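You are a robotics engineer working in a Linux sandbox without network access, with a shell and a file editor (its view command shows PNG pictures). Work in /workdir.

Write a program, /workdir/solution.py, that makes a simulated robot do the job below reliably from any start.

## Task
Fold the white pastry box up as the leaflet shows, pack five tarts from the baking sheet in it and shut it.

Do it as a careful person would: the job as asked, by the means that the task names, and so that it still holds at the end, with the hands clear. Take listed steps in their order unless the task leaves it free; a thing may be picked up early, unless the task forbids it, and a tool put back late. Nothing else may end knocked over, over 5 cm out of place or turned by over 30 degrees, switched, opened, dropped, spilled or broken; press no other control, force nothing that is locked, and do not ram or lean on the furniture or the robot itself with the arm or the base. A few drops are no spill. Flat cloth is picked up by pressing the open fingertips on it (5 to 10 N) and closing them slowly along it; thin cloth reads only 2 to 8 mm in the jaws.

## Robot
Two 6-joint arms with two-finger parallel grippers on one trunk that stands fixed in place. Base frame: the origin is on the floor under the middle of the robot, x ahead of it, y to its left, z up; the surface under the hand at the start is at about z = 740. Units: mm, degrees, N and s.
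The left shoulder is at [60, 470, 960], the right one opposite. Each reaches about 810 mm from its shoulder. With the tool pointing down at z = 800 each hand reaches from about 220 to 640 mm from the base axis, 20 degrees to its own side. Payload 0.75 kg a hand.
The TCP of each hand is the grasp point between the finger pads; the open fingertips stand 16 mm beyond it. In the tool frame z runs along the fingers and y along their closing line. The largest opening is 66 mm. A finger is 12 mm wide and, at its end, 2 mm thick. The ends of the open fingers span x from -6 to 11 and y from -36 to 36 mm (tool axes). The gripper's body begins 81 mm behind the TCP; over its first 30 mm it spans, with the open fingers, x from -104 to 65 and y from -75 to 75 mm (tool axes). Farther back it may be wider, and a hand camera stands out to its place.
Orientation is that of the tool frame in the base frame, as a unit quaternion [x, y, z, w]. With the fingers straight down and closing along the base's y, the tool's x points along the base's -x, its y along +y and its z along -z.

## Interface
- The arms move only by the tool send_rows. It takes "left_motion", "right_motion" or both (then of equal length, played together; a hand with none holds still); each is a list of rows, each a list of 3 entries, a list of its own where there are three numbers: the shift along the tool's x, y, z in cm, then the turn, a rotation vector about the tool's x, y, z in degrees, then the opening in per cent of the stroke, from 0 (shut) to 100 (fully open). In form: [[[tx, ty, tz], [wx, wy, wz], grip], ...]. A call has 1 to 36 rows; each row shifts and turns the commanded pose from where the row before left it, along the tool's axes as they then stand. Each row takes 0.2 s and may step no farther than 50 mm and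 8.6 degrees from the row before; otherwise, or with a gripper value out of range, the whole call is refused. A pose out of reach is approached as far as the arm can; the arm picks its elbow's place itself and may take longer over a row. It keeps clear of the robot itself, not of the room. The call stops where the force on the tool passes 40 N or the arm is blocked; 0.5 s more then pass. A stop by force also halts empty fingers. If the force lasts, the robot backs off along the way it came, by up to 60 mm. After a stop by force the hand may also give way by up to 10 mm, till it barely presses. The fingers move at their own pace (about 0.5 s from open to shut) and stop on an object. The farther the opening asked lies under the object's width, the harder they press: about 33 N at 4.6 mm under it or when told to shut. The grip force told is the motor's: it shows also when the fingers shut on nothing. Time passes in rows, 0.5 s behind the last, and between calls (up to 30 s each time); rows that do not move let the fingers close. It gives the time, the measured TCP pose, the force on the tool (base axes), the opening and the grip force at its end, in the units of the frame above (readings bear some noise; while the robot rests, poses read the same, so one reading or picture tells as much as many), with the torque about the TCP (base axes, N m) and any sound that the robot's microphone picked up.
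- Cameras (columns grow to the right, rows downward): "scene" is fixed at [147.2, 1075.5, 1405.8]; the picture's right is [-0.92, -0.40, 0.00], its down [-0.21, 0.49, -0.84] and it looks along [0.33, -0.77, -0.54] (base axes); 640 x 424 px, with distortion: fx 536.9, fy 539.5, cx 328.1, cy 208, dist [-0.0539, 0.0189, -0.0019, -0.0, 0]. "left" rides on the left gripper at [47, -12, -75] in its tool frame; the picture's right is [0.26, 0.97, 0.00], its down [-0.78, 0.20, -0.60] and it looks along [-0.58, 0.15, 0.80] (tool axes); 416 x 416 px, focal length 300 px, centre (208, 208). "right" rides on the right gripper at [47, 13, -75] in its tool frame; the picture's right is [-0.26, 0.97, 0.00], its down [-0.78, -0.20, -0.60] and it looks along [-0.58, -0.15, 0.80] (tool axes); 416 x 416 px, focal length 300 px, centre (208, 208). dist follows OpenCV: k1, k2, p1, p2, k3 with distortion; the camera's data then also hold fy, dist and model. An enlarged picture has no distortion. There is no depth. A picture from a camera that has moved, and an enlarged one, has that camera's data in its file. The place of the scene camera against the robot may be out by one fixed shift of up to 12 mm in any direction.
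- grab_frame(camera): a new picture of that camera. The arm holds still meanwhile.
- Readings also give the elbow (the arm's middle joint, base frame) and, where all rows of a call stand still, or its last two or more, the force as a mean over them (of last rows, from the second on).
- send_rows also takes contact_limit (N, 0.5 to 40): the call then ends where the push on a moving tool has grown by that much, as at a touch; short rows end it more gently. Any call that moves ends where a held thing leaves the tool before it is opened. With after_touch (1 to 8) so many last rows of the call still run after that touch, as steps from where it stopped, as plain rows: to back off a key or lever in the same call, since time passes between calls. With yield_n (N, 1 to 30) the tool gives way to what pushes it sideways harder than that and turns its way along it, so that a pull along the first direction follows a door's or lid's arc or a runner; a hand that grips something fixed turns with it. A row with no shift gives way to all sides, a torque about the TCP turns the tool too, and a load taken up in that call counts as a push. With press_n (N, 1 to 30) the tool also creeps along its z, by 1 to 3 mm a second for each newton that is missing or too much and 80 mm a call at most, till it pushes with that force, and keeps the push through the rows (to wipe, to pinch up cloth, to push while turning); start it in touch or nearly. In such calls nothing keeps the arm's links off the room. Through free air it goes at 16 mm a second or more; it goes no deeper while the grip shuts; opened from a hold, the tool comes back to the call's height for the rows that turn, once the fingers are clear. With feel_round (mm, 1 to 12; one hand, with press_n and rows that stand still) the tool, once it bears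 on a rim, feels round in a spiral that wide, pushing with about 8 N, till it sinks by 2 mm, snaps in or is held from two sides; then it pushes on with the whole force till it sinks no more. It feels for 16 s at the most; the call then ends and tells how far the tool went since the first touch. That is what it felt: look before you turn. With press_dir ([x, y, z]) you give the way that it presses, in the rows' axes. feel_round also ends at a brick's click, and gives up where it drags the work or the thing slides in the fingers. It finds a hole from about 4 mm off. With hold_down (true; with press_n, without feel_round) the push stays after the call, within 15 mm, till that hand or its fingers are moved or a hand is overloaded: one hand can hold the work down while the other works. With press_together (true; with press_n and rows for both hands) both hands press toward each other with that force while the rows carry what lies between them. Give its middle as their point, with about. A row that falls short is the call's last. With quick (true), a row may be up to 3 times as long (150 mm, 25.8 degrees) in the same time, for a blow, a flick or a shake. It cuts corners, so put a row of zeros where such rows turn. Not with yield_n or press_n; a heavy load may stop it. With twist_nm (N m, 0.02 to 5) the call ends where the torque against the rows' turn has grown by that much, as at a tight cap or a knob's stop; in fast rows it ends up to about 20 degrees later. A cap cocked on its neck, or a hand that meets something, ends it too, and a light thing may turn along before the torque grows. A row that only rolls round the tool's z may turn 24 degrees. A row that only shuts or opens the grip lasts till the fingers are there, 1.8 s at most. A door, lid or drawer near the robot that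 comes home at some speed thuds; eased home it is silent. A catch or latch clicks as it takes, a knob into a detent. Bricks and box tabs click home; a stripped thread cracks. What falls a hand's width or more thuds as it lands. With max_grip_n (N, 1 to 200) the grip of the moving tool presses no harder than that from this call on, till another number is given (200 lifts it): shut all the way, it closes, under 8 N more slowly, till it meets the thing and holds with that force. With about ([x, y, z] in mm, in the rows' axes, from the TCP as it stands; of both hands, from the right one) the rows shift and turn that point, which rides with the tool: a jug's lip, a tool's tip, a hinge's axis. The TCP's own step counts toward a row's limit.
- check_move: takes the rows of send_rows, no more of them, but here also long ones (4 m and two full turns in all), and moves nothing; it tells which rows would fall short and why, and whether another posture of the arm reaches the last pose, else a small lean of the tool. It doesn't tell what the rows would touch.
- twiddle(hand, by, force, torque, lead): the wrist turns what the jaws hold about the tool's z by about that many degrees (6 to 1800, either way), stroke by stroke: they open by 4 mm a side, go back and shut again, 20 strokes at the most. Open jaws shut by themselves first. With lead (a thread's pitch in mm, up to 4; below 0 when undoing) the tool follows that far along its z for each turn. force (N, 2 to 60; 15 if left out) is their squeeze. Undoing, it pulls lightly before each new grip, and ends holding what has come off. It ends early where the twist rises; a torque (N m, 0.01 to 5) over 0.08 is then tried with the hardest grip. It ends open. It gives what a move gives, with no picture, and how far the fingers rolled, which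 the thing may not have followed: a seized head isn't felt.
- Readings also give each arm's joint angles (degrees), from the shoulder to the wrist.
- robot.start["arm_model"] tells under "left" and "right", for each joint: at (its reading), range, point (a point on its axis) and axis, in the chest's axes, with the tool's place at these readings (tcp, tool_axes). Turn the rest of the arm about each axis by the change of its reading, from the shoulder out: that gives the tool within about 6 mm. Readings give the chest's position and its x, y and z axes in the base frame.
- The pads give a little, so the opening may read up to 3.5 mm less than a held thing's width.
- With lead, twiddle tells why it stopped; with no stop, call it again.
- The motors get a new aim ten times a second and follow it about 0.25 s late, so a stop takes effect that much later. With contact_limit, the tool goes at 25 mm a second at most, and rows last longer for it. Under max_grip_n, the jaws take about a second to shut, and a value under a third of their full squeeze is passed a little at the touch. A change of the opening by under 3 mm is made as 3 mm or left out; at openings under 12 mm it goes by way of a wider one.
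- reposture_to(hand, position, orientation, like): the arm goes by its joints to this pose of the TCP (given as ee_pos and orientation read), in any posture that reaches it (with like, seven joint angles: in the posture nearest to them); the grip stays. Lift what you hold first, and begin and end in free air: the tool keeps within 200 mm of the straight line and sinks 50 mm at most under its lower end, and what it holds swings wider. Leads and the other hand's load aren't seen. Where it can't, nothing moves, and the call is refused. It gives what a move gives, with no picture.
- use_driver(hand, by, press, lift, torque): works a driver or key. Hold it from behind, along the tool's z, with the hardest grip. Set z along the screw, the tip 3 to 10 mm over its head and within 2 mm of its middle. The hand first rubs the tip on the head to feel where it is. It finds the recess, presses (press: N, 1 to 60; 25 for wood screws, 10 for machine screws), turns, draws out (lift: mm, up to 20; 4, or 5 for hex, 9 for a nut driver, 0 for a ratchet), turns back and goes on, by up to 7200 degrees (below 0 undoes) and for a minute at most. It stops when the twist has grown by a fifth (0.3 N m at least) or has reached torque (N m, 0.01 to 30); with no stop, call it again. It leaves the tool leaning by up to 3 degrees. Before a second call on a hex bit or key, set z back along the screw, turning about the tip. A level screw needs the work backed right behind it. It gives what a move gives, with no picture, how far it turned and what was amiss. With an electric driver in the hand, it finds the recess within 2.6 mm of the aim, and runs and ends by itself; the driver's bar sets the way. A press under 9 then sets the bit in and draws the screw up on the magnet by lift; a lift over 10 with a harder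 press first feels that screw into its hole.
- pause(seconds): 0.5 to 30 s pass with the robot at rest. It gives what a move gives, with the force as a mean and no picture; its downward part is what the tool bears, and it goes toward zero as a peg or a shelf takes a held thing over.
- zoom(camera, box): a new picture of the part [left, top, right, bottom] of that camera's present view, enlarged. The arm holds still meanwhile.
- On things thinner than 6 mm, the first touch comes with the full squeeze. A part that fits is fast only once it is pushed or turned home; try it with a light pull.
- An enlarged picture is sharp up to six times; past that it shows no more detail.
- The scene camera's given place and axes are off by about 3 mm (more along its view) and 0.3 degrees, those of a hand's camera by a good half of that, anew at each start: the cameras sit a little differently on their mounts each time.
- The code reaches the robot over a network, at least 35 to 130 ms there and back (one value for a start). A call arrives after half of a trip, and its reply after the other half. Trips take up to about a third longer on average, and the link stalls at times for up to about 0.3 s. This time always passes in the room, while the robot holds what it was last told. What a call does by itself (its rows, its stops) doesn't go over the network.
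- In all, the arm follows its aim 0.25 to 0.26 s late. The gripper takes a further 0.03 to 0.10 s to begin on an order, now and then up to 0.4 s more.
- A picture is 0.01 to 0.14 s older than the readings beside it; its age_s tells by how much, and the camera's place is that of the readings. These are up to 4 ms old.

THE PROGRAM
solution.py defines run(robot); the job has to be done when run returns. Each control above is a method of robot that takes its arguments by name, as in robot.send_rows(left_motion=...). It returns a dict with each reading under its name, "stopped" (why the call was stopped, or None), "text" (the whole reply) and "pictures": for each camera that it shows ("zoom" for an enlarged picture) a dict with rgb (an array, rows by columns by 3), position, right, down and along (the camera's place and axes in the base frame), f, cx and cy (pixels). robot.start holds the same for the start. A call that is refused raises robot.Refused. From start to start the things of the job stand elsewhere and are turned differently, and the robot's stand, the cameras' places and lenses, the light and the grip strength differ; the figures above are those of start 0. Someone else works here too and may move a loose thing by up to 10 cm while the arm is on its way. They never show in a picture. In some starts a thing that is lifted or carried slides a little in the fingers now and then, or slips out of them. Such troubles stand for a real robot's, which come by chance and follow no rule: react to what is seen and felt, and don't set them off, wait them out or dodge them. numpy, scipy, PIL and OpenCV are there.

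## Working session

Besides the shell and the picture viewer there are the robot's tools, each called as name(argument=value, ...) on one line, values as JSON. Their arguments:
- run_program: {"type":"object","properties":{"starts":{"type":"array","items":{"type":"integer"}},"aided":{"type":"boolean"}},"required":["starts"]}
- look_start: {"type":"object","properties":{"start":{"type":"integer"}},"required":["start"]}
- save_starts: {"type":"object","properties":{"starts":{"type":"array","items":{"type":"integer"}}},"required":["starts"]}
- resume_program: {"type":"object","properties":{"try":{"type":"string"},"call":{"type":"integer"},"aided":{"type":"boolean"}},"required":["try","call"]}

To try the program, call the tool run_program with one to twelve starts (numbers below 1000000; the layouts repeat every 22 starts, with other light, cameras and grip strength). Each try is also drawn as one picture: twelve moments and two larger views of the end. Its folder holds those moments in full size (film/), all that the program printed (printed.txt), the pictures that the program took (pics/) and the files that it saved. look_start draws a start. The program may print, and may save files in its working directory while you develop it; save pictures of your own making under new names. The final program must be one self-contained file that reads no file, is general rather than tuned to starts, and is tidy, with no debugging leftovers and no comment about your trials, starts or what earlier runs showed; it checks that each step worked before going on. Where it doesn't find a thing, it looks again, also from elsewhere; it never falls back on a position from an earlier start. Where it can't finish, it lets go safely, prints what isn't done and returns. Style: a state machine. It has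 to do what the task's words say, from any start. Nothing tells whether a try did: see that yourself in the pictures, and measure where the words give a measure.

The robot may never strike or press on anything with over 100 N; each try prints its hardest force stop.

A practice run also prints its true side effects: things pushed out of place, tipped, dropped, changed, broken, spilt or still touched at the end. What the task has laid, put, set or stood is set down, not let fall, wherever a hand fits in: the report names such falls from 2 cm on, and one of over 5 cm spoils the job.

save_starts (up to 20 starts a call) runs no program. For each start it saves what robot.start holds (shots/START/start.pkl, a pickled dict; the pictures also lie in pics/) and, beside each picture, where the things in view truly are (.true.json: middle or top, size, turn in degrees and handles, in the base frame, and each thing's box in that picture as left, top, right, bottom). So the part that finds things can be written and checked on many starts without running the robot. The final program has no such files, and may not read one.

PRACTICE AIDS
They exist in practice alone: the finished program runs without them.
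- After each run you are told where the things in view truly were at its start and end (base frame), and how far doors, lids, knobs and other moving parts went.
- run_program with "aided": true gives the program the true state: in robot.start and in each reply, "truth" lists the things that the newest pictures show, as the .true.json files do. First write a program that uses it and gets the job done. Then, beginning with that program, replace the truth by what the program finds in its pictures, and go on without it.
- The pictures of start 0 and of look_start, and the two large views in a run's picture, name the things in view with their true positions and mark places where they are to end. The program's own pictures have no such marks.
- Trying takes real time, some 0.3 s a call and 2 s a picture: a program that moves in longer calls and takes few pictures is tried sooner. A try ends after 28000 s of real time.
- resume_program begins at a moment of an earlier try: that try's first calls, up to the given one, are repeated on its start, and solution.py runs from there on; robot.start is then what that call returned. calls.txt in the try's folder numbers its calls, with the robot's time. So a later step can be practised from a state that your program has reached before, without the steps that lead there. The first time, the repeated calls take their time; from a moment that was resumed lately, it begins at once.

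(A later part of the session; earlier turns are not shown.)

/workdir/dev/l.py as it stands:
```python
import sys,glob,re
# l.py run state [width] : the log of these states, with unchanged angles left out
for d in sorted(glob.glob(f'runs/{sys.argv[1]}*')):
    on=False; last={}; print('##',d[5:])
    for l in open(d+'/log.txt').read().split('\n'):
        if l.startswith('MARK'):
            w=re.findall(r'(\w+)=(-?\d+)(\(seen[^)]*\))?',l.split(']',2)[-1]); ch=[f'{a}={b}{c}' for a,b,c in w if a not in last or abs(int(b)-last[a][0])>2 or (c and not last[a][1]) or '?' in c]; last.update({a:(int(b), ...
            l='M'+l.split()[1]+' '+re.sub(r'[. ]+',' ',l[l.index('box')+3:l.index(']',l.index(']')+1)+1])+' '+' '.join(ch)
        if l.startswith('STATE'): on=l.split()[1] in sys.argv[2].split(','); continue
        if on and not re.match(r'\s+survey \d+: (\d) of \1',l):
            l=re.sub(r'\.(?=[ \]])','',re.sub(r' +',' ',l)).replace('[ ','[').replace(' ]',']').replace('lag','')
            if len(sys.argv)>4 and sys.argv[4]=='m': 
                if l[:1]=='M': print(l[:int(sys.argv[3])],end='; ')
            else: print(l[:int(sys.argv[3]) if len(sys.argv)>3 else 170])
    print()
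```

```bash
cd /workdir && sed -n 1,260p src/d_hands.py
```

```text
# ---------------------------------------------------------------- what the hands can do

FINGER = (FULL_GAP + TIP_THICKNESS) / 2
OUTLOOKS = [{'left': tool(-24, 12, -24), 'right': tool(100, 20, 90)},
            {'left': tool(-70, 22, -70), 'right': tool(40, 25, 40)}]


def span(first, last, step):
    """Even steps of at most this size from the first value (left out) to the last."""
    return np.linspace(first, last, int(abs(last - first) / step) + 2)[1:]


def touch(frame, point, turn, push=(0, 0, 0), opening=None, offset=0.0):
    """A stop with the fingertips, or the one at this offset along the closing line, on a point of the frame."""
    tip = np.array([TIP_X, offset, TIP_Z])
    return Stop(frame @ pose(point - turn @ tip, turn), opening, frame[:3, :3] @ push, tip)


def reaching(hand, point, yaw=0, least=0):
    """The tool's turn that leans away from the shoulder just enough to reach a point near the table."""
    way = point[:2] - (60, 470 * SIGN[hand])
    return tool(yaw, max(least, np.degrees(np.arcsin(np.clip((np.linalg.norm(way) - 550) / 216, 0, 1)))), bearing(way))


def crease_frame(box, name, along=0.0):
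    """A frame on a crease of the floor: x runs along the crease, y outward and z up."""
    axis = AXES[INDEX[name]]
    return box @ from_axes(PIVOTS[INDEX[name]] + along * np.abs(axis), axis, np.cross((0, 0, 1), axis), (0, 0, 1))


def polar(angle, radial, tangential=0.0):
    """In a crease's frame: so far along a panel that stands at this angle, and so far toward its inner face."""
    return np.r_[0, radial * unit(angle) + tangential * unit(angle + 90)]


class Hands(Rig):
    """Moves of both hands at the box."""

    def __init__(self, robot):
        super().__init__(robot)
        self.holding, self.locked = None, False

    @property
    def box(self):
        return self.belief.box_pose()

    def way_out(self, hand, mm=90):
        """Ease off, draw the fingers out, go up to this height over the table, then away from the other hand."""
        place = self.bound_for(hand)
        clear = pose((0, 0, 6)) @ place
        height = max(0, TABLE + mm - clear[2, 3])
        drawn = clear @ pose((0, 0, -min(height, 60)))
        up = pose((0, 0, clear[2, 3] + height - drawn[2, 3])) @ drawn
        return [place, clear, drawn, up, pose((0, SIGN[hand] * np.clip(130 - SIGN[hand] * up[1, 3], 0, 90), 0)) @ up]

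    def rise(self):
        self.holding = None
        mm = 225 if self.belief.angle('back') > 25 else 125
        self.play({hand: self.plan(hand, self.way_out(hand, mm), tolerance=np.inf) for hand in HANDS})

    def focus(self):
        """The part of the box that matters at this stage of the folding."""
        if self.belief.angle('back') > 25:
            return (0, 0, 20) if self.belief.angle('lid') > 45 else (60, 0, 60)
        return (130, 0, 0) if self.belief.angle('inner') > 80 else (0, 0, 0)

    def inspect(self):
        """Stand back and look with all cameras, and from elsewhere too if something stays in doubt."""
        self.rise()
        target, shots = apply(self.box, self.focus()), []
        for turns in OUTLOOKS:
            self.travel({hand: self.viewpoint(hand, turns[hand], target, 330) for hand in HANDS}, FULL_GAP, max_grip_n=200)
            self.rejoin()
            shots += [self.view('left'), self.view('right'), self.close_up(target, 260)]
            found = self.belief.search(shots)
            if found and all(map(self.belief.sure, PANELS)):
                return
        if not found:
            raise Trouble('the box is not in sight')

    def grasp(self, name, tip, way, flip=1, off=0.0, opening=None, **angles):
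        """A stop with the fingers on both faces of a panel, pointing along it to a place given in the flat blank."""
        folded = np.array([angles.get(other, self.belief.angle(other)) for other in PANELS])
        z, y = np.r_[unit(way), 0], np.array([0, 0, flip])
        turn = np.array([np.cross(y, z), y, z]).T
        return touch(self.box @ panel_frames(folded)[INDEX[name]], np.r_[tip, 0] - off * z, turn, opening=opening)

    def hold(self, hand, spot, press, lean=33, yaw=0, toward=None):
        """Pin the floor to the table with the shut fingers."""
        def at(w, push=0):
            return touch(pose(apply(self.box, (*spot, 0))), (0, 0, w), tool(yaw, lean, toward or -75 * SIGN[hand]), (0, 0, -push))
        self.travel({hand: at(110).place}, 0, max_grip_n=200)
        self.move(hand, at(12))
        self.settle(hand)
        self.move(hand, at(3), at(3, press), mm=5)
        self.holding = hand

    def work(self, hand, stops, mm=5, **options):
        """Move one hand through these stops while the holding hand leans against its push."""
        plans = {hand: self.plan(hand, stops, mm)}
        if self.holding:
            arm, place = self.arms[self.holding], self.bound_for(self.holding)
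            plans[self.holding] = [(arm.goal, Stop(place, push=np.r_[-0.65 * wrench[:2], arm.wrench[2]]).wrench, 0)
                                   for _, wrench, _ in plans[hand]]
        self.play(plans, **options)

    def drag(self, spots, goal, press=9):
        """Press the fingertips on these spots of the card and slide the box to the goal pose."""
        def at(hand, frame, w, force=(0, 0, 0), beyond=np.zeros(3)):
            point = apply(frame, (*spots[hand], w)) + beyond
            return touch(np.eye(4), point, reaching(hand, point, least=18 * (len(spots) - 1)), force, 0)
        box, down = self.box, np.array([0, 0, -press])
        ways = {hand: apply(goal, (*spot, 0)) - apply(box, (*spot, 0)) for hand, spot in spots.items()}
        push = {hand: down + 0.3 * press * way / (np.linalg.norm(way) + 1) for hand, way in ways.items()}
        self.travel({hand: at(hand, box, 100).place for hand in spots}, 0, max_grip_n=200)
        self.together({hand: [at(hand, box, 14)] for hand in spots})
        self.together({hand: [at(hand, box, 2.5), at(hand, box, 2.5, down)] for hand in spots}, 5)
        frames = [box] + between(box, goal, 10 if len(spots) == 1 else 5, 2)
        self.together({hand: [at(hand, frame, 2.5, push[hand]) for frame in frames] for hand in spots}, 15)
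        beyond = dict.fromkeys(spots, np.zeros(3))
        for _ in range(3):
            lag = {hand: (apply(goal, (*spot, 0)) - apply(self.at(hand), TIP)) * (1, 1, 0) for hand, spot in spots.items()}
            self.probe(f'dragged {[l.round() for l in lag.values()]}')
            if max(map(np.linalg.norm, lag.values())) < 4:
                break
            beyond = {hand: np.clip(beyond[hand] + lag[hand], -25, 25) for hand in spots}
            self.together({hand: [at(hand, goal, 2.5, push[hand], beyond[hand])] for hand in spots}, 5)
        self.together({hand: [at(hand, goal, 2.5, down), at(hand, goal, 14)] for hand in spots}, 8)
        self.belief.expect_box(*goal[:2, 3], bearing(goal[:2, 0]), 8, 4 if len(spots) > 1 else 12)

    def aside(self, hand):
        self.travel({hand: pose((300, 270 * SIGN[hand], 970), tool(-30 * SIGN[hand]))})

    def slide_box(self, x, y):
        """Slide the box toward a place with its lid pointing ahead: from afar with one hand, else with both."""
        here, heading = self.box[:3, 3], bearing(self.box[:2, 0])
        if np.hypot(here[0] - x, here[1] - y) > 70 or abs(heading) < 3:
            self.aside('right')
            self.drag({'left': (0, 0) if self.belief.angle('sideL') > 30 else (30, 0)}, pose((x, y, here[2]), rz(heading)))
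        else:
            hand = 'left' if heading > 0 else 'right'
            self.drag({hand: (160, 60 * SIGN[hand]), OTHER[hand]: (-15, -35 * SIGN[hand])}, pose((x, y, here[2])))

    def poke(self, hand, frame, turn, finger, way):
        """Lift a panel by the friction of one open fingertip on its edge, along a way of places, forces, openings."""
        def at(point, force=(0, 0, 0), opening=FULL_GAP):
            return touch(frame, np.array(point, float), turn, force, opening, finger * opening / 2)
        length, push = way[0][0][1], way[0][1][1]
        if np.linalg.norm(self.bound_for(hand)[:3, 3] - at((0, length, 0)).place[:3, 3]) > 50:
            self.travel({hand: at((0, length + 5, 100)).place}, FULL_GAP, max_grip_n=200)
        self.move(hand, at((0, length + 5, 10)))
        self.settle(hand)
        self.move(hand, at((0, length + 5, -1)), at((0, length + 5, -1), (0, 0, -4)), mm=4)
        self.work(hand, [at((0, length, -1), (0, push, w)) for w in np.r_[-4:1.6:0.5]]
                  + [at((0, length, w), (0, push, 1.5)) for w in range(3)])
        stops = [at(*step) for step in way[1:]]
        self.work(hand, stops, 9)
        self.probe('poked')

    def pin(self, hand, frame, inside):
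        """Have the other hand pin the blank down so far inside a crease."""
        self.aside(hand)
        self.hold(OTHER[hand], apply(inv(self.box) @ frame, (0, -inside, 0))[:2], 16, 28)

    def lift_edge(self, hand, name, along, length, inside):
        """Break a crease by lifting its panel's edge. The panel springs back, but leaves room for a finger."""
        sign, frame = SIGN[hand], crease_frame(self.box, name, along)
        share = np.interp(self.belief.angle(name), (4, 16), (1, 0.7))
        way = [(polar(a, length, -1), (0, share * np.interp(a, (25, 60), (-14, -9)), np.interp(a, (0, 25, 50), (1.5, 2, 0))))
               for a in np.r_[0, 5:19:3, 22:58:5]]
        self.pin(hand, frame, inside)
        self.belief.expect_angle(name, 26, 14)
        self.poke(hand, frame, tool(90 - 90 * sign, 9, -90), sign,
                  way + [(polar(57, length + 6), (0, 0, 0)), (polar(47, length + 18), (0, 0, 0))])

    def push_over(self, hand, name, along, length, inside, last, forces, dwell):
        """Get a fingertip behind a slightly raised panel, push it over to the last angle and keep it there a while."""
        sign, frame, radius, first = SIGN[hand], crease_frame(self.box, name, along), length - 11, 23

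        def at(point, force=(0, 0, 0)):
            return touch(frame, np.array(point, float), tool(90 - 90 * sign, 50, -90), force, FULL_GAP, sign * FINGER)
        self.pin(hand, frame, inside)
        self.travel({hand: at((0, length + 35, 90)).place}, FULL_GAP)
        self.move(hand, at((0, length + 21, 30)), at((0, length + 15, 7)))
        self.settle(hand)
        self.work(hand, [at((0, length + 15, 5)), at((0, length - 5, 5))], 12)
        self.belief.expect_angle(name, 78, 22)
        over = [at(polar(a, radius, -4), polar(a, 0, np.interp(a, (first, 58, 130, last), forces))) for a in span(first, last, 7)]
        back = [at(polar(a, radius, -4)) for a in span(last - 8, 78, 10)]
        self.work(hand, over + over[-1:] * round(dwell / ROW_TIME) + back, 6)
        self.work(hand, [at(polar(78, radius, -4) + (0, 28, w)) for w in (12, 47)], 10)
        self.probe('over')

    def turn_ears(self, ears):
        """Pinch two ears at opposite corners; each hand turns its ear in while the other steadies the box."""
        def at(hand, angle, back=0, opening=None):
            tip = (106 if 'B' in ears[hand] else -106, 126.5 * SIGN[hand])
            return self.grasp(ears[hand], tip, (12 * np.sign(tip[0]) - 90) * SIGN[hand], -np.sign(tip[0] * tip[1]), back, opening, **{ears[hand]: angle})
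        angles = {hand: self.belief.angle(ears[hand]) for hand in HANDS}
        self.travel({hand: at(hand, angles[hand], 95).place for hand in HANDS}, 28)
        self.together({hand: [at(hand, angles[hand], 24)] for hand in HANDS})
        self.settle(*HANDS, mm=2.5)
        self.together({hand: [at(hand, angles[hand])] for hand in HANDS}, 10)
        self.grip(HANDS, 0)
        self.probe('pinched')
        for hand, back in zip(HANDS, (72, 94)):
            self.move(hand, *[at(hand, a) for a in span(angles[hand], 158, 7.8)], degrees=8)
            self.wait(5)
            self.probe(ears[hand])
            self.move(hand, *[at(hand, a) for a in span(158, back, 7.8)], degrees=8)
            self.belief.expect_angle(ears[hand], 70, 24)
        self.move('left', *[at('left', a) for a in span(72, 94, 7.8)], degrees=8)
        self.grip(HANDS, 24)
        self.together({hand: [at(hand, 94, 70)] for hand in HANDS}, 20)

    def raise_front(self):
        def edge(a, below=0):
            bend = np.interp(a, (0, 12, 25, 45), (0, 9, 12, 6))
            return polar(a, 45) + polar(a + bend, 7) + polar(a + 1.9 * bend, 42.8, -1) - (0, 0, below)
        self.aside('left')
        self.hold('right', (14, -18), 12, 28, -90, 100)
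        frame, turn = crease_frame(self.box, 'front', 15), tool(180, 9, -90)
        self.poke('left', frame, turn, -1, [(edge(a), (0, -9.5, 0)) for a in np.r_[0:23:1.5]]
                  + [(edge(a), (0, -a / 2.5, 0)) for a in (18, 14, 10)] + [((0, 100, 14), (0, 0, 0))])
        self.poke('left', frame, turn, -1,
                  [(edge(a, np.interp(a, (0, 3, 50, 85), (0, 5, 8, 16))),
                    (0, -np.interp(a, (25, 50), (6.5, 4)), np.interp(a, (25, 40), (1.5, 0))),
                    np.interp(a, (30, 70), (FULL_GAP, 24))) for a in np.r_[0, 4:28:2.5, 29:90:4]])
        self.wait(3)
        self.probe('up')
        self.work('left', [touch(frame, point, turn, (0, 0, 0), 24, -12) for point in (edge(70, 14), edge(50, 10), edge(45, 0) + (0, 10, 10))], 12)
        self.belief.expect_angle('front', 35, 20)

    def roll_front(self):
        """Push the inner wall over with one fingertip, then squeeze it against the other till its tabs click."""
        frame, slant = crease_frame(self.box, 'front', 26), ry(10) @ tool(180)

        def at(front, top, inner, way=0, push=0, off=0):
            point = polar(front, 45) + polar(front + top, 7) + polar(front + top + inner, 32, -1.5 - off)
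            lean = np.interp(front + top + inner, (50, 90, 135, 160, 180), (12, 30, 20, 10, 0))
            opening = 46 if front + top + inner < 205 else min(46, 10 - point[1])
            return touch(frame, point, rx(-lean) @ slant, polar(way, push), opening, opening / 2 + 1.2)
        start, self.heard = self.belief.angle('front'), ''
        self.aside('left')
        self.hold('right', (35, -10), 14, 26, -120, 105)
        first = at(start, 0, 0, off=20)
        for name in ('front', 'top', 'inner'):
            self.belief.expect_angle(name, 70, 20)
        self.travel({'left': pose((0, 0, 60)) @ first.place}, 46)
        self.move('left', first)
        self.work('left', [at(a, 0, 0, a + 90, 3.5, off=3) for a in span(start, 88, 5)], 12)
        self.work('left', [at(90, *step) for step in ((6, 5, 200, 3.5), (11, 9, 220, 6), (20, 13, 232, 8), (32, 13, 243, 8), (50, 13, 256, 6))], 3)
        self.holding, push = None, 5
        self.move('right', *self.way_out('right'))
        for top, inner in ((70, 13), (90, 13), (98, 24), (98, 36), (98, 47)):
            push = np.clip(push + 0.6 * (apply(self.at('left'), TIP) - apply(self.bound_for('left'), TIP))[2], 0, 18)
            self.move('left', at(90, top, inner, 270, push), mm=3)
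        self.grip(['left'], 0, 4)
```

```bash
cd /workdir && sed -n 260,470p src/d_hands.py
```

```text
        self.grip(['left'], 0, 4)
        for _ in range(5):
            try:
                self.push_tabs_home(frame)
            except Trouble as trouble:
                print(f'While pushing the tabs home: {trouble}')
            if 'click' in self.heard:
                break
        self.grip(['left'], 26, 2, max_grip_n=200)
        if 'click' not in self.heard:
            self.move('left', *[at(90, *step, off=2) for step in ((98, 47), (98, 24), (70, 13), (32, 13))], mm=6)
            raise Trouble('the tabs did not click')
        for name, angle in (('front', 90), ('top', 86), ('inner', 94)):
            self.belief.expect_angle(name, angle, 2)
        self.locked = True
        self.move('left', touch(frame, np.array([0, -3.5, 70]), tool(180)), mm=15)

    def push_tabs_home(self, frame):
        """Pinch both front walls low down and slide the fingers down on them."""
        def at(w, push=0):
            return touch(frame, np.array([0, -7, w]), tool(180), (0, 0, -push))
        self.grip(['left'], 26, 2, max_grip_n=200)
        self.move('left', at(8), mm=3)
        self.settle('left', mm=1)
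        self.grip(['left'], 0, 6)
        self.grip(['left'], 0, 3, max_grip_n=12)
        self.move('left', at(6, 23.5))
        self.wait(1)
        self.move('left', at(8))

    def seat_front(self):
        def at(w, push=0):
            return touch(self.box, np.array([-69, 0, w]), tool(30), (0, 0, -push), 0)
        self.aside('left')
        self.travel({'right': at(110).place}, 0)
        self.move('right', at(56))
        self.settle('right')
        self.move('right', at(46), at(46, 20), mm=5)
        self.wait(3)
        self.probe('seated')
        self.move('right', at(46), at(110))

    def carry(self, x, y, heading):
        """Take the box by its right wall and slide it to this place."""
        box, goal, wall = self.box, pose((x, y, TABLE + HALF_CARD), rz(heading)), self.belief.angle('sideR')

        def at(frame, height, opening=None):
            point = np.array([0, -99 - height * unit(wall)[0], height])
            return touch(frame, point, tool(0, 90 - wall, 90), opening=opening)
        self.aside('left')
        self.travel({'right': at(box, 110).place}, 30, max_grip_n=200)
        self.move('right', at(box, 55))
        self.settle('right')
        self.move('right', at(box, 27), mm=10)
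        self.grip(['right'], 0, 2)
        self.move('right', *[at(frame, 27) for frame in between(box, goal, 14, 4)])
        self.settle('right')
        self.grip(['right'], 30)
        self.move('right', at(goal, 110))
        self.belief.expect_box(x, y, heading, 5, 3)

    def pinch_front(self):
        def at(w):
            return touch(self.box, np.array([-70.5, 35, w]), tool(-90))
        self.travel({'right': at(110).place}, 34, max_grip_n=200)
        self.move('right', at(56))
        self.settle('right')
        self.move('right', at(18), mm=10)
        self.grip(['right'], 0, 2)
        return at(18).place

    def expect_lid(self, *angles):
        for name, angle, spread in zip(('back', 'lid', 'flap'), angles, (4.2, 4.2, 7)):
            self.belief.expect_angle(name, angle, spread)

    def raise_lid(self, reach=205, last=106):
        """Tip the tray to get a finger under the lid's end, then swing lid and back wall up about the floor's crease."""
        frame = crease_frame(self.box, 'back', -30)

        def at(point, force=(0, 0, 0)):
            return touch(frame, np.array(point, float), tool(0, 50, -90), force, FULL_GAP, FINGER)
        self.travel({'left': at((0, reach + 70, 90)).place}, FULL_GAP, max_grip_n=200)
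        self.move('left', at((0, reach + 50, 9)))
        grasp = self.pinch_front()
        self.move('right', self.tipped(7) @ grasp, degrees=2)
        self.probe('tipped')
        self.move('left', at((0, reach - 18, 9)), mm=15)
        self.move('right', Stop(grasp, push=(0, 0, -7)), degrees=2)
        self.holding = 'right'
        self.probe('scooped')
        self.expect_lid(44, 6)
        self.work('left', [at(polar(a, reach - 18, -2), polar(a, 0, 1.5)) for a in span(3, last, 4)], 20)
        self.probe('raised')
        self.wait(5)
        self.work('left', [at(polar(a, reach - 18, -2)) for a in span(last, 40, 6)] + [at(polar(40, reach + 40))], 25)
        self.holding = None
        self.move('right', grasp)
        self.grip(['right'], 34)

    def tipped(self, degrees):
        """The move that tips the tray forward over its front edge."""
        edge = self.box @ pose((-75.5, 0, -HALF_CARD))
        return edge @ pose(turn=ry(-degrees)) @ inv(edge)

    def fold_flap(self):
        """Pinch the flap in the air and turn it about its crease while the other hand holds the tray."""
        def at(back, lid, flap, off=0, opening=None):
            return self.grasp('flap', (266, 10), 194, -1, off, opening, back=back, lid=lid, flap=flap)
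        now = np.array([self.belief.angle(name) for name in ('back', 'lid', 'flap')])
        folded, rest = np.array([22, 10, 95]), np.array([42, 12, 45])
        self.travel({'left': at(*now, 70).place}, FULL_GAP, max_grip_n=200)
        grasp = self.pinch_front()
        self.move('right', Stop(grasp, push=(0, 0, -7)))
        self.move('left', at(*now), mm=15)
        self.grip(['left'], 0, 2)
        self.probe('pinched')
        self.expect_lid(44, 6, 45)
        self.move('left', *[at(*step) for step in np.r_[np.linspace(now, folded, 20), np.linspace(folded, rest, 12)]])
        self.grip(['left'], FULL_GAP)
        self.move('left', at(*rest, 60))
        self.move('right', grasp)
        self.grip(['right'], 34)

    def shut_lid(self):
        """Bring the lid down from behind, squeeze the flap in between both hands and press the lid home."""
        frame = crease_frame(self.box, 'back')

        def on_lid(back, lid, push=0, off=0):
            point = polar(back, 45.5) + polar(lid, 85, -1.5 - off)
            return touch(frame, point, tool(90, np.interp(lid, (55, 110, 150), (70, 66, 58)), -90), polar(lid + 90, push), 50)

        def behind(y, z, push=0):
            return touch(frame, np.array([0, y, z]), tool(90, 40, -90), (0, -push, 0), 50)

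        def in_front(y, z, opening=0):
            return touch(frame, np.array([0, y, z]), tool(0, 45, 90), opening=opening)

        def astride(lid, flap, push=0, above=0):
            point = polar(90, 45.5) + polar(lid, 137.5) + polar(lid + flap, 24, -1.5) + (0, 0, above)
            lean = lid - 90 - np.degrees(np.arccos((24 * unit(flap)[1] + 2) / 38))
            return touch(frame, point, tool(0, lean, 90), (0, push, -1.5 * (not above)), 38, -19)

        def flap_felt():
            left, right = (apply(inv(frame) @ self.at(hand), TIP - (0, y, 0)) for hand, y in zip(HANDS, (0, 19)))
            return np.degrees(np.arccos(np.clip((np.hypot(left[1] - right[1] - 5.3, right[2] - 45.5) - 141) / 24, -1, 1)))
        back, flap = self.belief.angle('back'), min(self.belief.angle('flap'), 46)
        lid = back + self.belief.angle('lid')
        first = on_lid(back, lid, off=18)
        ready = pose(70 * frame[:3, 1]) @ first.place
        self.travel({'left': pose((0, 0, 120)) @ ready, 'right': in_front(-170, 110).place}, 50, max_grip_n=200)
        self.together({'left': [ready, first], 'right': [in_front(-162, 36)]})
        self.settle(*HANDS)
        self.move('right', in_front(-151, 36), mm=4)
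        self.probe('behind')
        self.expect_lid(52, 52, 40)
        upright, self.holding = (lid, max(108, lid + 12)), 'right'
        self.work('left', [on_lid(np.interp(a, upright, (back, 88)), a, np.interp(a, upright, (0, 2.5))) for a in span(lid, 152, 4)], 10)
        self.probe('lowered')
        self.holding = None
        self.together({'left': [on_lid(88, 152, 2)], 'right': [in_front(-152, 36), in_front(-185, 40), in_front(-195, 115, 38)]}, 15)
        self.move('right', astride(157, flap, above=35))
        self.settle('right')
        self.probe('above')
        self.move('right', astride(157, flap + 4), mm=6)
        self.probe('astride')
        self.move('left', on_lid(88, 152, off=14), behind(30, 85), behind(22, 33), mm=15)
        self.settle('left')
        self.move('left', behind(4, 33), mm=5)
        self.probe('backed')
        way, push = span(flap + 4, 100, 5), 2.3
        for _ in range(4):
            self.together({'left': [behind(4, 33, push)], 'right': [astride(157, a, push) for a in way]}, 9)
            self.probe(f'flap {flap_felt():.0f} push {push:.1f}')
            if flap_felt() > 94:
                break
            way, push = [100], push + 0.1 * (101 - flap_felt())
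        self.move('right', astride(164, 100, push), astride(171, 100, push), mm=4)
        self.probe(f'in {flap_felt():.0f}')
        self.together({'left': [behind(4, 33), behind(14, 33)], 'right': [astride(171, 96), self.on_top(64)]}, 6)
        self.probe('eased')
        self.press_lid()

    def on_top(self, height, push=0):
        return touch(crease_frame(self.box, 'back'), np.array([0, -105, height]), tool(0, -14, 90), (0, 0, -push), 38, 19)

    def press_lid(self):
        self.move('right', self.on_top(64))
        self.move('right', self.on_top(51.5, 3.5), mm=3)
        self.probe('home')
        self.wait(4)
        self.move('right', self.on_top(51.5), self.on_top(70), mm=5)
        self.expect_lid(87, 91, 87)

    def push_box(self, mm):
        """Push the shut box back by its front wall with two fingertips."""
        box = self.box

        def at(u, w, push=0):
            return touch(box, np.array([u, 0, w]), tool(0, 42, 0), (push, 0, 0), FULL_GAP)
        self.aside('left')
        self.travel({'right': at(-100, 110).place}, FULL_GAP, max_grip_n=200)
        self.move('right', at(-95, 24))
        self.move('right', at(-80, 24), at(mm - 80, 24, 1), at(mm - 100, 26), mm=12)
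        self.belief.expect_box(*apply(box, (mm, 0, 0))[:2], bearing(box[:2, 0]), 10, 6)
```

```bash
cd /workdir && cat src/f_job.py src/e_tarts.py
```

```text
# ---------------------------------------------------------------- the job

WORK_PLACE, FRONT_PLACE, WING_PLACE, PACK_PLACE = (385, 30, 0), (435, 18, 0), (275, 10, 0), (370, -100, 90)
PARKING = np.array([465.0, -298.0, TABLE])
# the tool's yaw, lean and the lean's bearing, then the place looked at in the box frame and its distance
CALIBRATION = {'left': [(-20, 0, 0, 0, 0, 300), (20, 20, 180, -40, 40, 220), (-60, 10, -60, 120, -40, 230),
                        (-100, 15, -100, 0, -60, 230), (30, 20, -90, -20, -20, 250), (0, 0, 0, 0, -60, 170)],
               'right': [(75, 25, 70, 0, -40, 380), (30, 30, 70, 60, -80, 260), (120, 25, 70, -30, -60, 280),
                         (75, 15, 70, -30, -110, 260)]}
SIDES, WINGS = {'left': 'sideL', 'right': 'sideR'}, {'left': 'wingL', 'right': 'wingR'}
EAR_PAIRS = [{'left': 'earFL', 'right': 'earBR'}, {'left': 'earBL', 'right': 'earFR'}]


class Job(Packer):
    """The state machine.

    A state tells whether its goal shows as reached. If not, it makes one attempt, looks at the outcome and is
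    entered again.
    """
    # state: what it is to bring about, and how often it may be entered
    STATES = {
        'calibrate': ('finding the box', 4),
        'clear': ('moving the baking sheet aside', 6),
        'place': ('sliding the blank between the hands', 8),
        'sides': ('raising the sides', 14),
        'ears': ('turning in the ears', 7),
        'front': ('raising the front wall', 9),
        'roll': ('rolling the inner wall into its slots', 6),
        'wings': ("folding the lid's wings", 15),
        'back': ('raising the back wall', 7),
        'flap': ("folding the lid's flap", 5),
        'pack': ('packing five tarts', 16),
        'shut': ('shutting the lid', 6),
        'make_room': ("pushing the box off the baking sheet's place", 5),
        'put_back': ('putting the baking sheet back', 6),
    }

    def __init__(self, robot):
        super().__init__(robot)
        self.calibrated = self.seated = self.lost = False
        self.to_do, self.home = list(self.STATES), None

    def run(self):
        while self.to_do:
            if not any(self.enter(self.to_do[0]) for _ in range(self.STATES[self.to_do[0]][1])):
                print('Not done:', '; '.join(self.STATES[state][0] for state in self.to_do))
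                break
            self.to_do.pop(0)
        self.withdraw()

    def enter(self, state):
        try:
            if self.lost:
                self.recover()
            return getattr(self, state)()
        except (Trouble, self.robot.Refused) as trouble:
            print(f'While {self.STATES[state][0]}: {trouble}')
            self.lost = True

    def let_go(self):
        self.holding = None
        place, self.taken_from = self.taken_from, None
        if place is not None and self.holds_tart():
            self.lower(place)
        self.play({hand: [(arm.goal, np.zeros(6), min(FULL_GAP, arm.gap + 22))] * 2 for hand, arm in self.arms.items()},
                  max_grip_n=200)

    def recover(self):
        """Let go of everything and find the box again."""
        self.let_go()
        self.rise()
        if self.calibrated:
            if max(self.belief.angles) < 15:
                self.find_flat_box()
            self.inspect()
        self.lost = False

    def withdraw(self):
        try:
            self.let_go()
            self.rise()
            for hand in HANDS:
                self.aside(hand)
        except (Trouble, self.robot.Refused) as trouble:
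            print(f'While withdrawing: {trouble}')

    def stands(self, name, least):
        return self.belief.sure(name) and self.belief.angle(name) >= least

    def lies_at(self, x, y, heading, mm=16):
        return np.linalg.norm(self.box[:2, 3] - (x, y)) < mm and abs(wrapped(bearing(self.box[:2, 0]) - heading)) < mm / 3

    def find_flat_box(self):
        for camera in ('scene', 'left', 'right'):
            shot = self.view(camera)
            place, share = find_blank(shot[0], self.belief.camera_pose(*shot))
            if share > 0.2:
                self.belief.expect_box(*place, 8, 3)
                if self.belief.survey([shot]):
                    return
        raise Trouble('the blank is not in sight')

    def calibrate(self):
        """Find the blank, and learn each arm's errors from several views of it."""
        if self.calibrated:
            return True
        self.swing('right', pose((330, -250, 980), tool(20)))
        self.swing('left', pose((280, 330, 1000), tool(-20)))
        self.find_flat_box()
        for hand, views in CALIBRATION.items():
            seen = 0
            for yaw, lean, toward, u, v, distance in views:
                self.move(hand, self.viewpoint(hand, tool(yaw, lean, toward), apply(self.box, (u, v, 0)), distance), mm=42)
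                if not self.look(hand):
                    self.find_flat_box()
                    seen -= not self.look(hand)
                seen += 1
            self.aside(hand)
            if seen < 3:
                raise Trouble(f'the {hand} camera does not make out the blank')
        self.calibrated = True

    def sheet_lies_at(self, goal):
        off = to_twist(inv(goal) @ self.sheet)
        return np.linalg.norm(off[:2]) < 13 and abs(np.degrees(off[5])) < 6

    def clear(self):
        """The sheet lies where the box has to be folded: slide it aside, with its long side pointing ahead."""
        tarts = self.see_sheet()
        if not self.sheet_moved:
            self.home = self.sheet
        goal = pose(PARKING, rz(90 if self.sheet[1, 0] > 0 else -90))
        if self.sheet_lies_at(goal):
            return True
        self.slide_sheet(tarts, [pose((self.sheet[:3, 3] + PARKING) / 2, self.sheet[:3, :3]), goal])

    def bring(self, place):
        if self.stands('sideR', 80) and self.stands('earFR', 60):
            self.carry(*place)
        else:
            self.slide_box(*place[:2])
        self.inspect()

    def place(self):
        return self.lies_at(*WORK_PLACE) or self.bring(WORK_PLACE)

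    def sides(self):
        for hand, name in SIDES.items():
            if not self.stands(name, 80):
                if not self.lies_at(*WORK_PLACE, 26):
                    return self.bring(WORK_PLACE)
                if self.stands(name, 19):
                    for ear in ('earF', 'earB'):
                        self.belief.expect_angle(ear + name[-1], -25, 17)
                    self.push_over(hand, name, -10, 45, 131, 156, (2, 6, 6, 12), 6.5)
                else:
                    self.lift_edge(hand, name, -10, 45, 131)
                return self.inspect()
        return True

    def ears(self):
        for pair in EAR_PAIRS:
            if not all(self.stands(name, 76) for name in pair.values()):
                if not self.lies_at(*WORK_PLACE, 30):
                    return self.bring(WORK_PLACE)
                self.turn_ears(pair)
                return self.inspect()
        return True

    def front(self):
        if self.stands('front', 30):
            return True
        if not self.lies_at(*FRONT_PLACE):
            return self.bring(FRONT_PLACE)
        self.raise_front()
        self.inspect()

    def roll(self):
        if self.seated:
            return True
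        if not self.lies_at(*FRONT_PLACE, 30):
            return self.bring(FRONT_PLACE)
        if self.locked:
            self.seat_front()
            self.seated = True
        else:
            self.roll_front()
            self.inspect()

    def wings(self):
        for hand, name in WINGS.items():
            if not self.stands(name, 85):
                if not self.lies_at(*WING_PLACE, 22):
                    return self.bring(WING_PLACE)
                if self.stands(name, 22):
                    self.push_over(hand, name, 185, 36.7, 92, 168, (2, 8.5, 9, 13), 3 if self.stands(name, 70) else 0.6)
                else:
                    self.lift_edge(hand, name, 185, 36.7, 120)
                return self.inspect()
        return True

    def back(self):
        if self.stands('back', 30):
            return True
        if not self.lies_at(*PACK_PLACE):
            return self.bring(PACK_PLACE)
        self.raise_lid()
        self.inspect()

    def flap(self):
        if self.stands('flap', 30):
            return True
        if not self.lies_at(*PACK_PLACE, 24):
            return self.bring(PACK_PLACE)
        self.fold_flap()
        self.inspect()

    def pack(self):
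        """Look into the tray, then move one tart: first one that lies amiss in it, else one from outside."""
        self.aside('left')
        shot = self.look_down(self.box[:2, 3], 330)
        self.belief.doubt_box(4, 2)
        if not self.belief.survey([shot]):
            raise Trouble('the box has moved')
        if not self.lies_at(*PACK_PLACE, 30):
            return self.bring(PACK_PLACE)
        inside = [tart for tart in self.tarts_in(shot, self.box[:2, 3]) if in_tray(self.box, tart)]
        places = apply(self.box, SLOTS * (1, 1, 0))[:, :2]
        apart = np.linalg.norm(places[:, None] - np.reshape(inside, (1, -1, 2)), axis=2)
        amiss = [tart for tart, off in zip(inside, apart.T) if off.min() >= 9]
        free = np.array([slot for slot, place, off in zip(SLOTS, places, apart)
                         if (off >= 9).all() and (amiss or not pastry_near(shot[0], self.belief.camera_pose(*shot), place))])
        if not len(free) or len(inside) >= 5 and all(in_tray(self.box, tart, 33) for tart in amiss):
            return True
        tarts = inside if amiss else self.find_loose_tarts()
        tart = amiss[0] if amiss else min(tarts, key=lambda tart: tart[1])
        if self.pick(tart, [other for other in tarts if other is not tart], free[0, 2] + bearing(self.box[:2, 0])):
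            self.lower(touch(self.box, np.r_[free[0, :2], TART_GRIP - self.box[2, 3]], tool(free[0, 2])).place)

    def find_loose_tarts(self):
        for target in (self.sheet[:2, 3], (520, -170), (330, -260), (560, -300), (520, -40)):
            tarts = [tart for tart in self.tarts_in(self.look_down(np.asarray(target, float)), target)
                     if not in_tray(self.box, tart)]
            if tarts:
                return tarts
        raise Trouble('no tart is in sight')

    def shut(self):
        """The shut lid shows little against the walls, an open one shows plainly."""
        back, lid = self.belief.angle('back'), self.belief.angle('lid')
        if back >= 80 and back + lid >= 173:
            return True
        if back + lid >= 158:
            self.travel({'right': self.on_top(130).place}, 38)
            self.press_lid()
        elif not self.lies_at(*PACK_PLACE, 34):
            return self.bring(PACK_PLACE)
        elif self.belief.sure('lid'):
            self.shut_lid()
        self.inspect()

    def make_room(self):
        edge = apply(self.home, [(*SHEET * (a, b), 0) for a in (1, -1) for b in (1, -1)])[:, 1].max()
        short = edge + 25 - apply(self.box, [(-76, v, 0) for v in (-101, 101)])[:, 1].min()
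        if short < 12:
            return True
        self.push_box(short)
        self.inspect()

    def put_back(self):
        tarts = self.see_sheet()
        if self.sheet_lies_at(self.home):
            return True
        self.slide_sheet(tarts, [pose((self.sheet[:3, 3] + self.home[:3, 3]) / 2, self.home[:3, :3]), self.home])


def run(robot):
    Job(robot).run()


# ---------------------------------------------------------------- the tarts and their sheet

# in the order of packing: u, v and the tool's yaw in the box frame, so that the fingers clear walls and neighbours
SLOTS = np.array([(-24, -19, -19), (-23, 42, 35), (32, 57, -121), (18, -57, -91), (35, -2, 58)], float)
TART_GRIP, GENTLE = TABLE + 11.5, 3.5
NEAR_EDGE = -335


def finger_room(place, yaw, others, box):
    """How far the open fingers round a tart stay from other tarts and from the tray's walls."""
    def fingers(width, depth):
        return place + np.array([(x, y) for x in (-width, 0, width) for y in (-depth, depth)]) @ rz(yaw)[:2, :2].T
    room = min([np.linalg.norm(fingers(8, 39) - other, axis=1).min() - TART_RADIUS for other in others] + [15])
    u, v, _ = apply(inv(box), np.c_[fingers(16, 50), np.zeros(6)]).T
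    return min(room, (np.maximum(np.abs(u) - 68, np.abs(v) - 97) * (-1 if in_tray(box, place) else 1)).min())


def in_tray(box, place, margin=0.0):
    u, v, _ = apply(inv(box), (*place, TABLE))
    return -68 + margin < u < 74 - margin and abs(v) < 99 - margin


class Packer(Hands):
    """Moves of the right hand at the tarts and the baking sheet."""

    def __init__(self, robot):
        super().__init__(robot)
        self.sheet = self.taken_from = None
        self.sheet_moved = self.rim_missed = False

    def look_down(self, target, distance=300):
        """A picture from straight above a place on the table, with the camera's pose."""
        target = np.r_[target[:2], TABLE]
        way = target[:2] - (60, -470)
        turn = tool(bearing(way), np.interp(np.linalg.norm(way), (480, 720), (-14, 14)), bearing(way))
        self.travel({'right': self.viewpoint('right', turn, target, distance)}, FULL_GAP, max_grip_n=200)
        return self.view('right')

    def tarts_in(self, shot, middle):
        return find_tarts(shot[0], self.belief.camera_pose(*shot), middle)

    def pick(self, place, others, turn):
        """Grip a tart gently and lift it, after a last look from just above. Tells whether it is in the fingers."""
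        yaw = max(np.r_[-30:151:10.0], key=lambda a: finger_room(place, a, others, self.box) - abs(a - turn) / 60)

        def at(z):
            return touch(np.eye(4), np.r_[place, z], reaching('right', place, yaw))
        self.travel({'right': at(TABLE + 85).place}, FULL_GAP, max_grip_n=200)
        near = [tart for tart in self.tarts_in(self.view('right'), place) if np.linalg.norm(tart - place) < 15]
        if not near:
            return False
        place = near[0]
        self.move('right', at(TART_TOP + 8))
        self.settle('right')
        self.move('right', at(TART_GRIP), mm=7)
        self.settle('right')
        self.grip(['right'], 0, 2, max_grip_n=GENTLE)
        self.probe('gripped')
        self.taken_from = at(TART_GRIP).place
        self.move('right', at(TART_GRIP + 56), mm=14)
        return self.holds_tart()

    def holds_tart(self):
        return 36 < self.arms['right'].gap < 58

    def lower(self, place):
        """Carry the tart over the walls to this pose of the tool and set it down."""
        def at(height):
            return pose((0, 0, height)) @ place
        here = self.bound_for('right')
        self.move('right', pose((0, 0, place[2, 3] + 56 - here[2, 3])) @ here, at(56), mm=25)
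        self.settle('right')
        self.move('right', at(22), mm=12)
        self.settle('right', mm=1)
        self.move('right', at(-2), mm=5)
        self.settle('right')
        self.probe('down')
        self.taken_from = None
        self.grip(['right'], 62, 2)
        self.move('right', at(75), mm=15)

    def see_sheet(self):
        """Find the sheet from right over it, taking of its two like headings the nearer to the last. Gives its tarts."""
        for target in ([] if self.sheet is None else [self.sheet[:2, 3]]) + [(440, -130), (440, -300), (540, -80), (350, -80)]:
            for _ in range(3):
                shot = self.look_down(np.asarray(target, float), 330)
                sheet, share = find_sheet(shot[0], self.belief.camera_pose(*shot), target)
                if share > 0.4 and np.linalg.norm(sheet[:2, 3] - target) < 45:
                    turned = self.sheet is not None and sheet[:2, 0] @ self.sheet[:2, 0] < 0
                    self.sheet = sheet @ pose(turn=rz(180 * turned))
                    return self.tarts_in(shot, target)
                if share < 0.2:
                    break
                target = np.clip(sheet[:2, 3], (300, -400), (600, 20))
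        raise Trouble('the baking sheet is not in sight')

    def slide_sheet(self, tarts, way):
        """Pinch the sheet's rim where no tart is near and slide it through these poses, unless it has been moved."""
        sheet = self.sheet

        def merit(rim):
            room = min([np.linalg.norm(apply(sheet @ rim, (0, -16, 0))[:2] - tart) for tart in tarts] + [48])
            far = max(np.linalg.norm((frame @ rim)[:2, 3] - (60, -470)) for frame in [sheet] + way)
            beyond = max(0, NEAR_EDGE - (sheet @ rim)[1, 3])
            return 10 * room - 5 * beyond - 0.3 * far - 10 * max(0, far - 550) - 0.5 * abs(rim[:2, 3] @ rim[:2, 0])
        rim = max((pose(turn=rz(turn)) @ pose((along * SHEET[turn // 90 % 2], SHEET[1 - turn // 90 % 2] - 2, 0))
                   for turn in range(0, 360, 90) for along in (0, 0.32, -0.32)), key=merit)
        if (sheet @ rim)[1, 3] < NEAR_EDGE - 10 and len(way) > 1:
            return self.slide_sheet(tarts, way[:-1])
        yaws = [bearing((frame @ rim)[:2, 0]) for frame in (sheet, way[-1])]
        flip = min((0, 180), key=lambda flip: max(abs(wrapped(yaw + flip - 35)) for yaw in yaws))

        def at(frame, w, press=0):
            return touch(frame @ rim, np.array([0, 0, w]), tool(flip), (0, 0, -press))
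        self.travel({'right': at(sheet, 110).place}, FULL_GAP, max_grip_n=200)
        shot = self.view('right')
        finger = apply(sheet @ rim, (0, -16, 0))[:2]
        camera = self.belief.camera_pose(*shot)
        crowded = any(np.linalg.norm(tart - finger) < 36 for tart in self.tarts_in(shot, finger))
        self.rim_missed = not self.rim_missed and not rim_shows(shot[0], camera, sheet @ rim)
        if self.rim_missed or crowded:
            return
        self.move('right', Stop(at(sheet, 50).place, 22), at(sheet, 17))
        self.settle('right')
        self.move('right', at(sheet, 4.5), at(sheet, 4.5, 3), mm=4)
        self.grip(['right'], 0, 2)
        self.probe('rim')
        self.sheet, self.sheet_moved = way[-1], True
        self.move('right', *[at(frame, 4.5) for start, end in zip([sheet] + way, way) for frame in between(start, end, 14, 3.5)])
        self.probe('slid')
        self.grip(['right'], 20)
        self.move('right', at(way[-1], 80))
```

```bash
cd /workdir && cat dev/tl.py | head -40; ls runs | tail -14; python dev/l.py 067_start23 front,roll 190 m | head -70
```

```text
import sys,pickle,glob,numpy as np
exec(''.join(open(f).read() for f in sorted(glob.glob('src/[a-f]_*')))); np.set_printoptions(precision=0,suppress=True,linewidth=200)
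d=glob.glob(f'runs/{sys.argv[1]}')[0]; a,b=map(int,sys.argv[2:4]); hands=sys.argv[4] if len(sys.argv)>4 else 'lr'
ms=sorted(glob.glob(d+'/mark_[0-9]*'),key=lambda f:int(f.split('_')[-1][:-4])); m=pickle.load(open([f for f in ms if int(f.split('_')[-1][:-4])<=a][-1],'rb'))
B=Belief.__new__(Belief); B.x=m['x']; B.arms={}
for h in HANDS: B.arms[h]=Kinematics.__new__(Kinematics); B.arms[h].__dict__=m['kin'][h]
f=open(d+'/tele.pkl','rb')
while True:
    try: t=pickle.load(f)
    except EOFError: break
    if a<=t['n']<=b and t['h'][0] in hands:
        p=[apply(B.tool_pose(t['h'],t[k]),TIP)-(0,0,740) for k in('q','goal','aim')]
        print(t['n'],t['h'][0],'at',p[0],'goal-',p[1]-p[0],'aim-',p[2]-p[0],'ff',t['w'][:3],'F',t['F'][:3],'STOP' if t['stopped'] else '')
065_start9
066_start0
067_start22
067_start23
067_start24
067_start25
067_start26
067_start29
067_start32
067_start33
067_start36
067_start37
067_start40
067_start41
## 067_start23
M201 [435 16 -0][433,18,0] ; M228 [437 17 -0][436,19,0] front=45(seen 51) top=13(seen 0); M285 [437 17 -0][436,19,0] front=45(seen 70?) top=13(seen 70?) inner=1(seen 70?); M312 [433 9 -0][431,10,0] front=52(seen 70?) top=54(seen 70?) inner=60(seen 70?); M339 [436 4 0][433,5,1] front=45(seen 70?) top=57(seen 70?) inner=56(seen 70?); M414 [437 -2 1][434,0,1] front=41(seen 70?) top=57(seen 70?) inner=58(seen 70?); M446 [437 16 0][435,19,0] sideL=87(seen 91) sideR=88 earFL=73(seen 90) earFR=87(seen 90) front=13(seen 9) top=53(seen 70?) inner=48(seen 70?); 
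```

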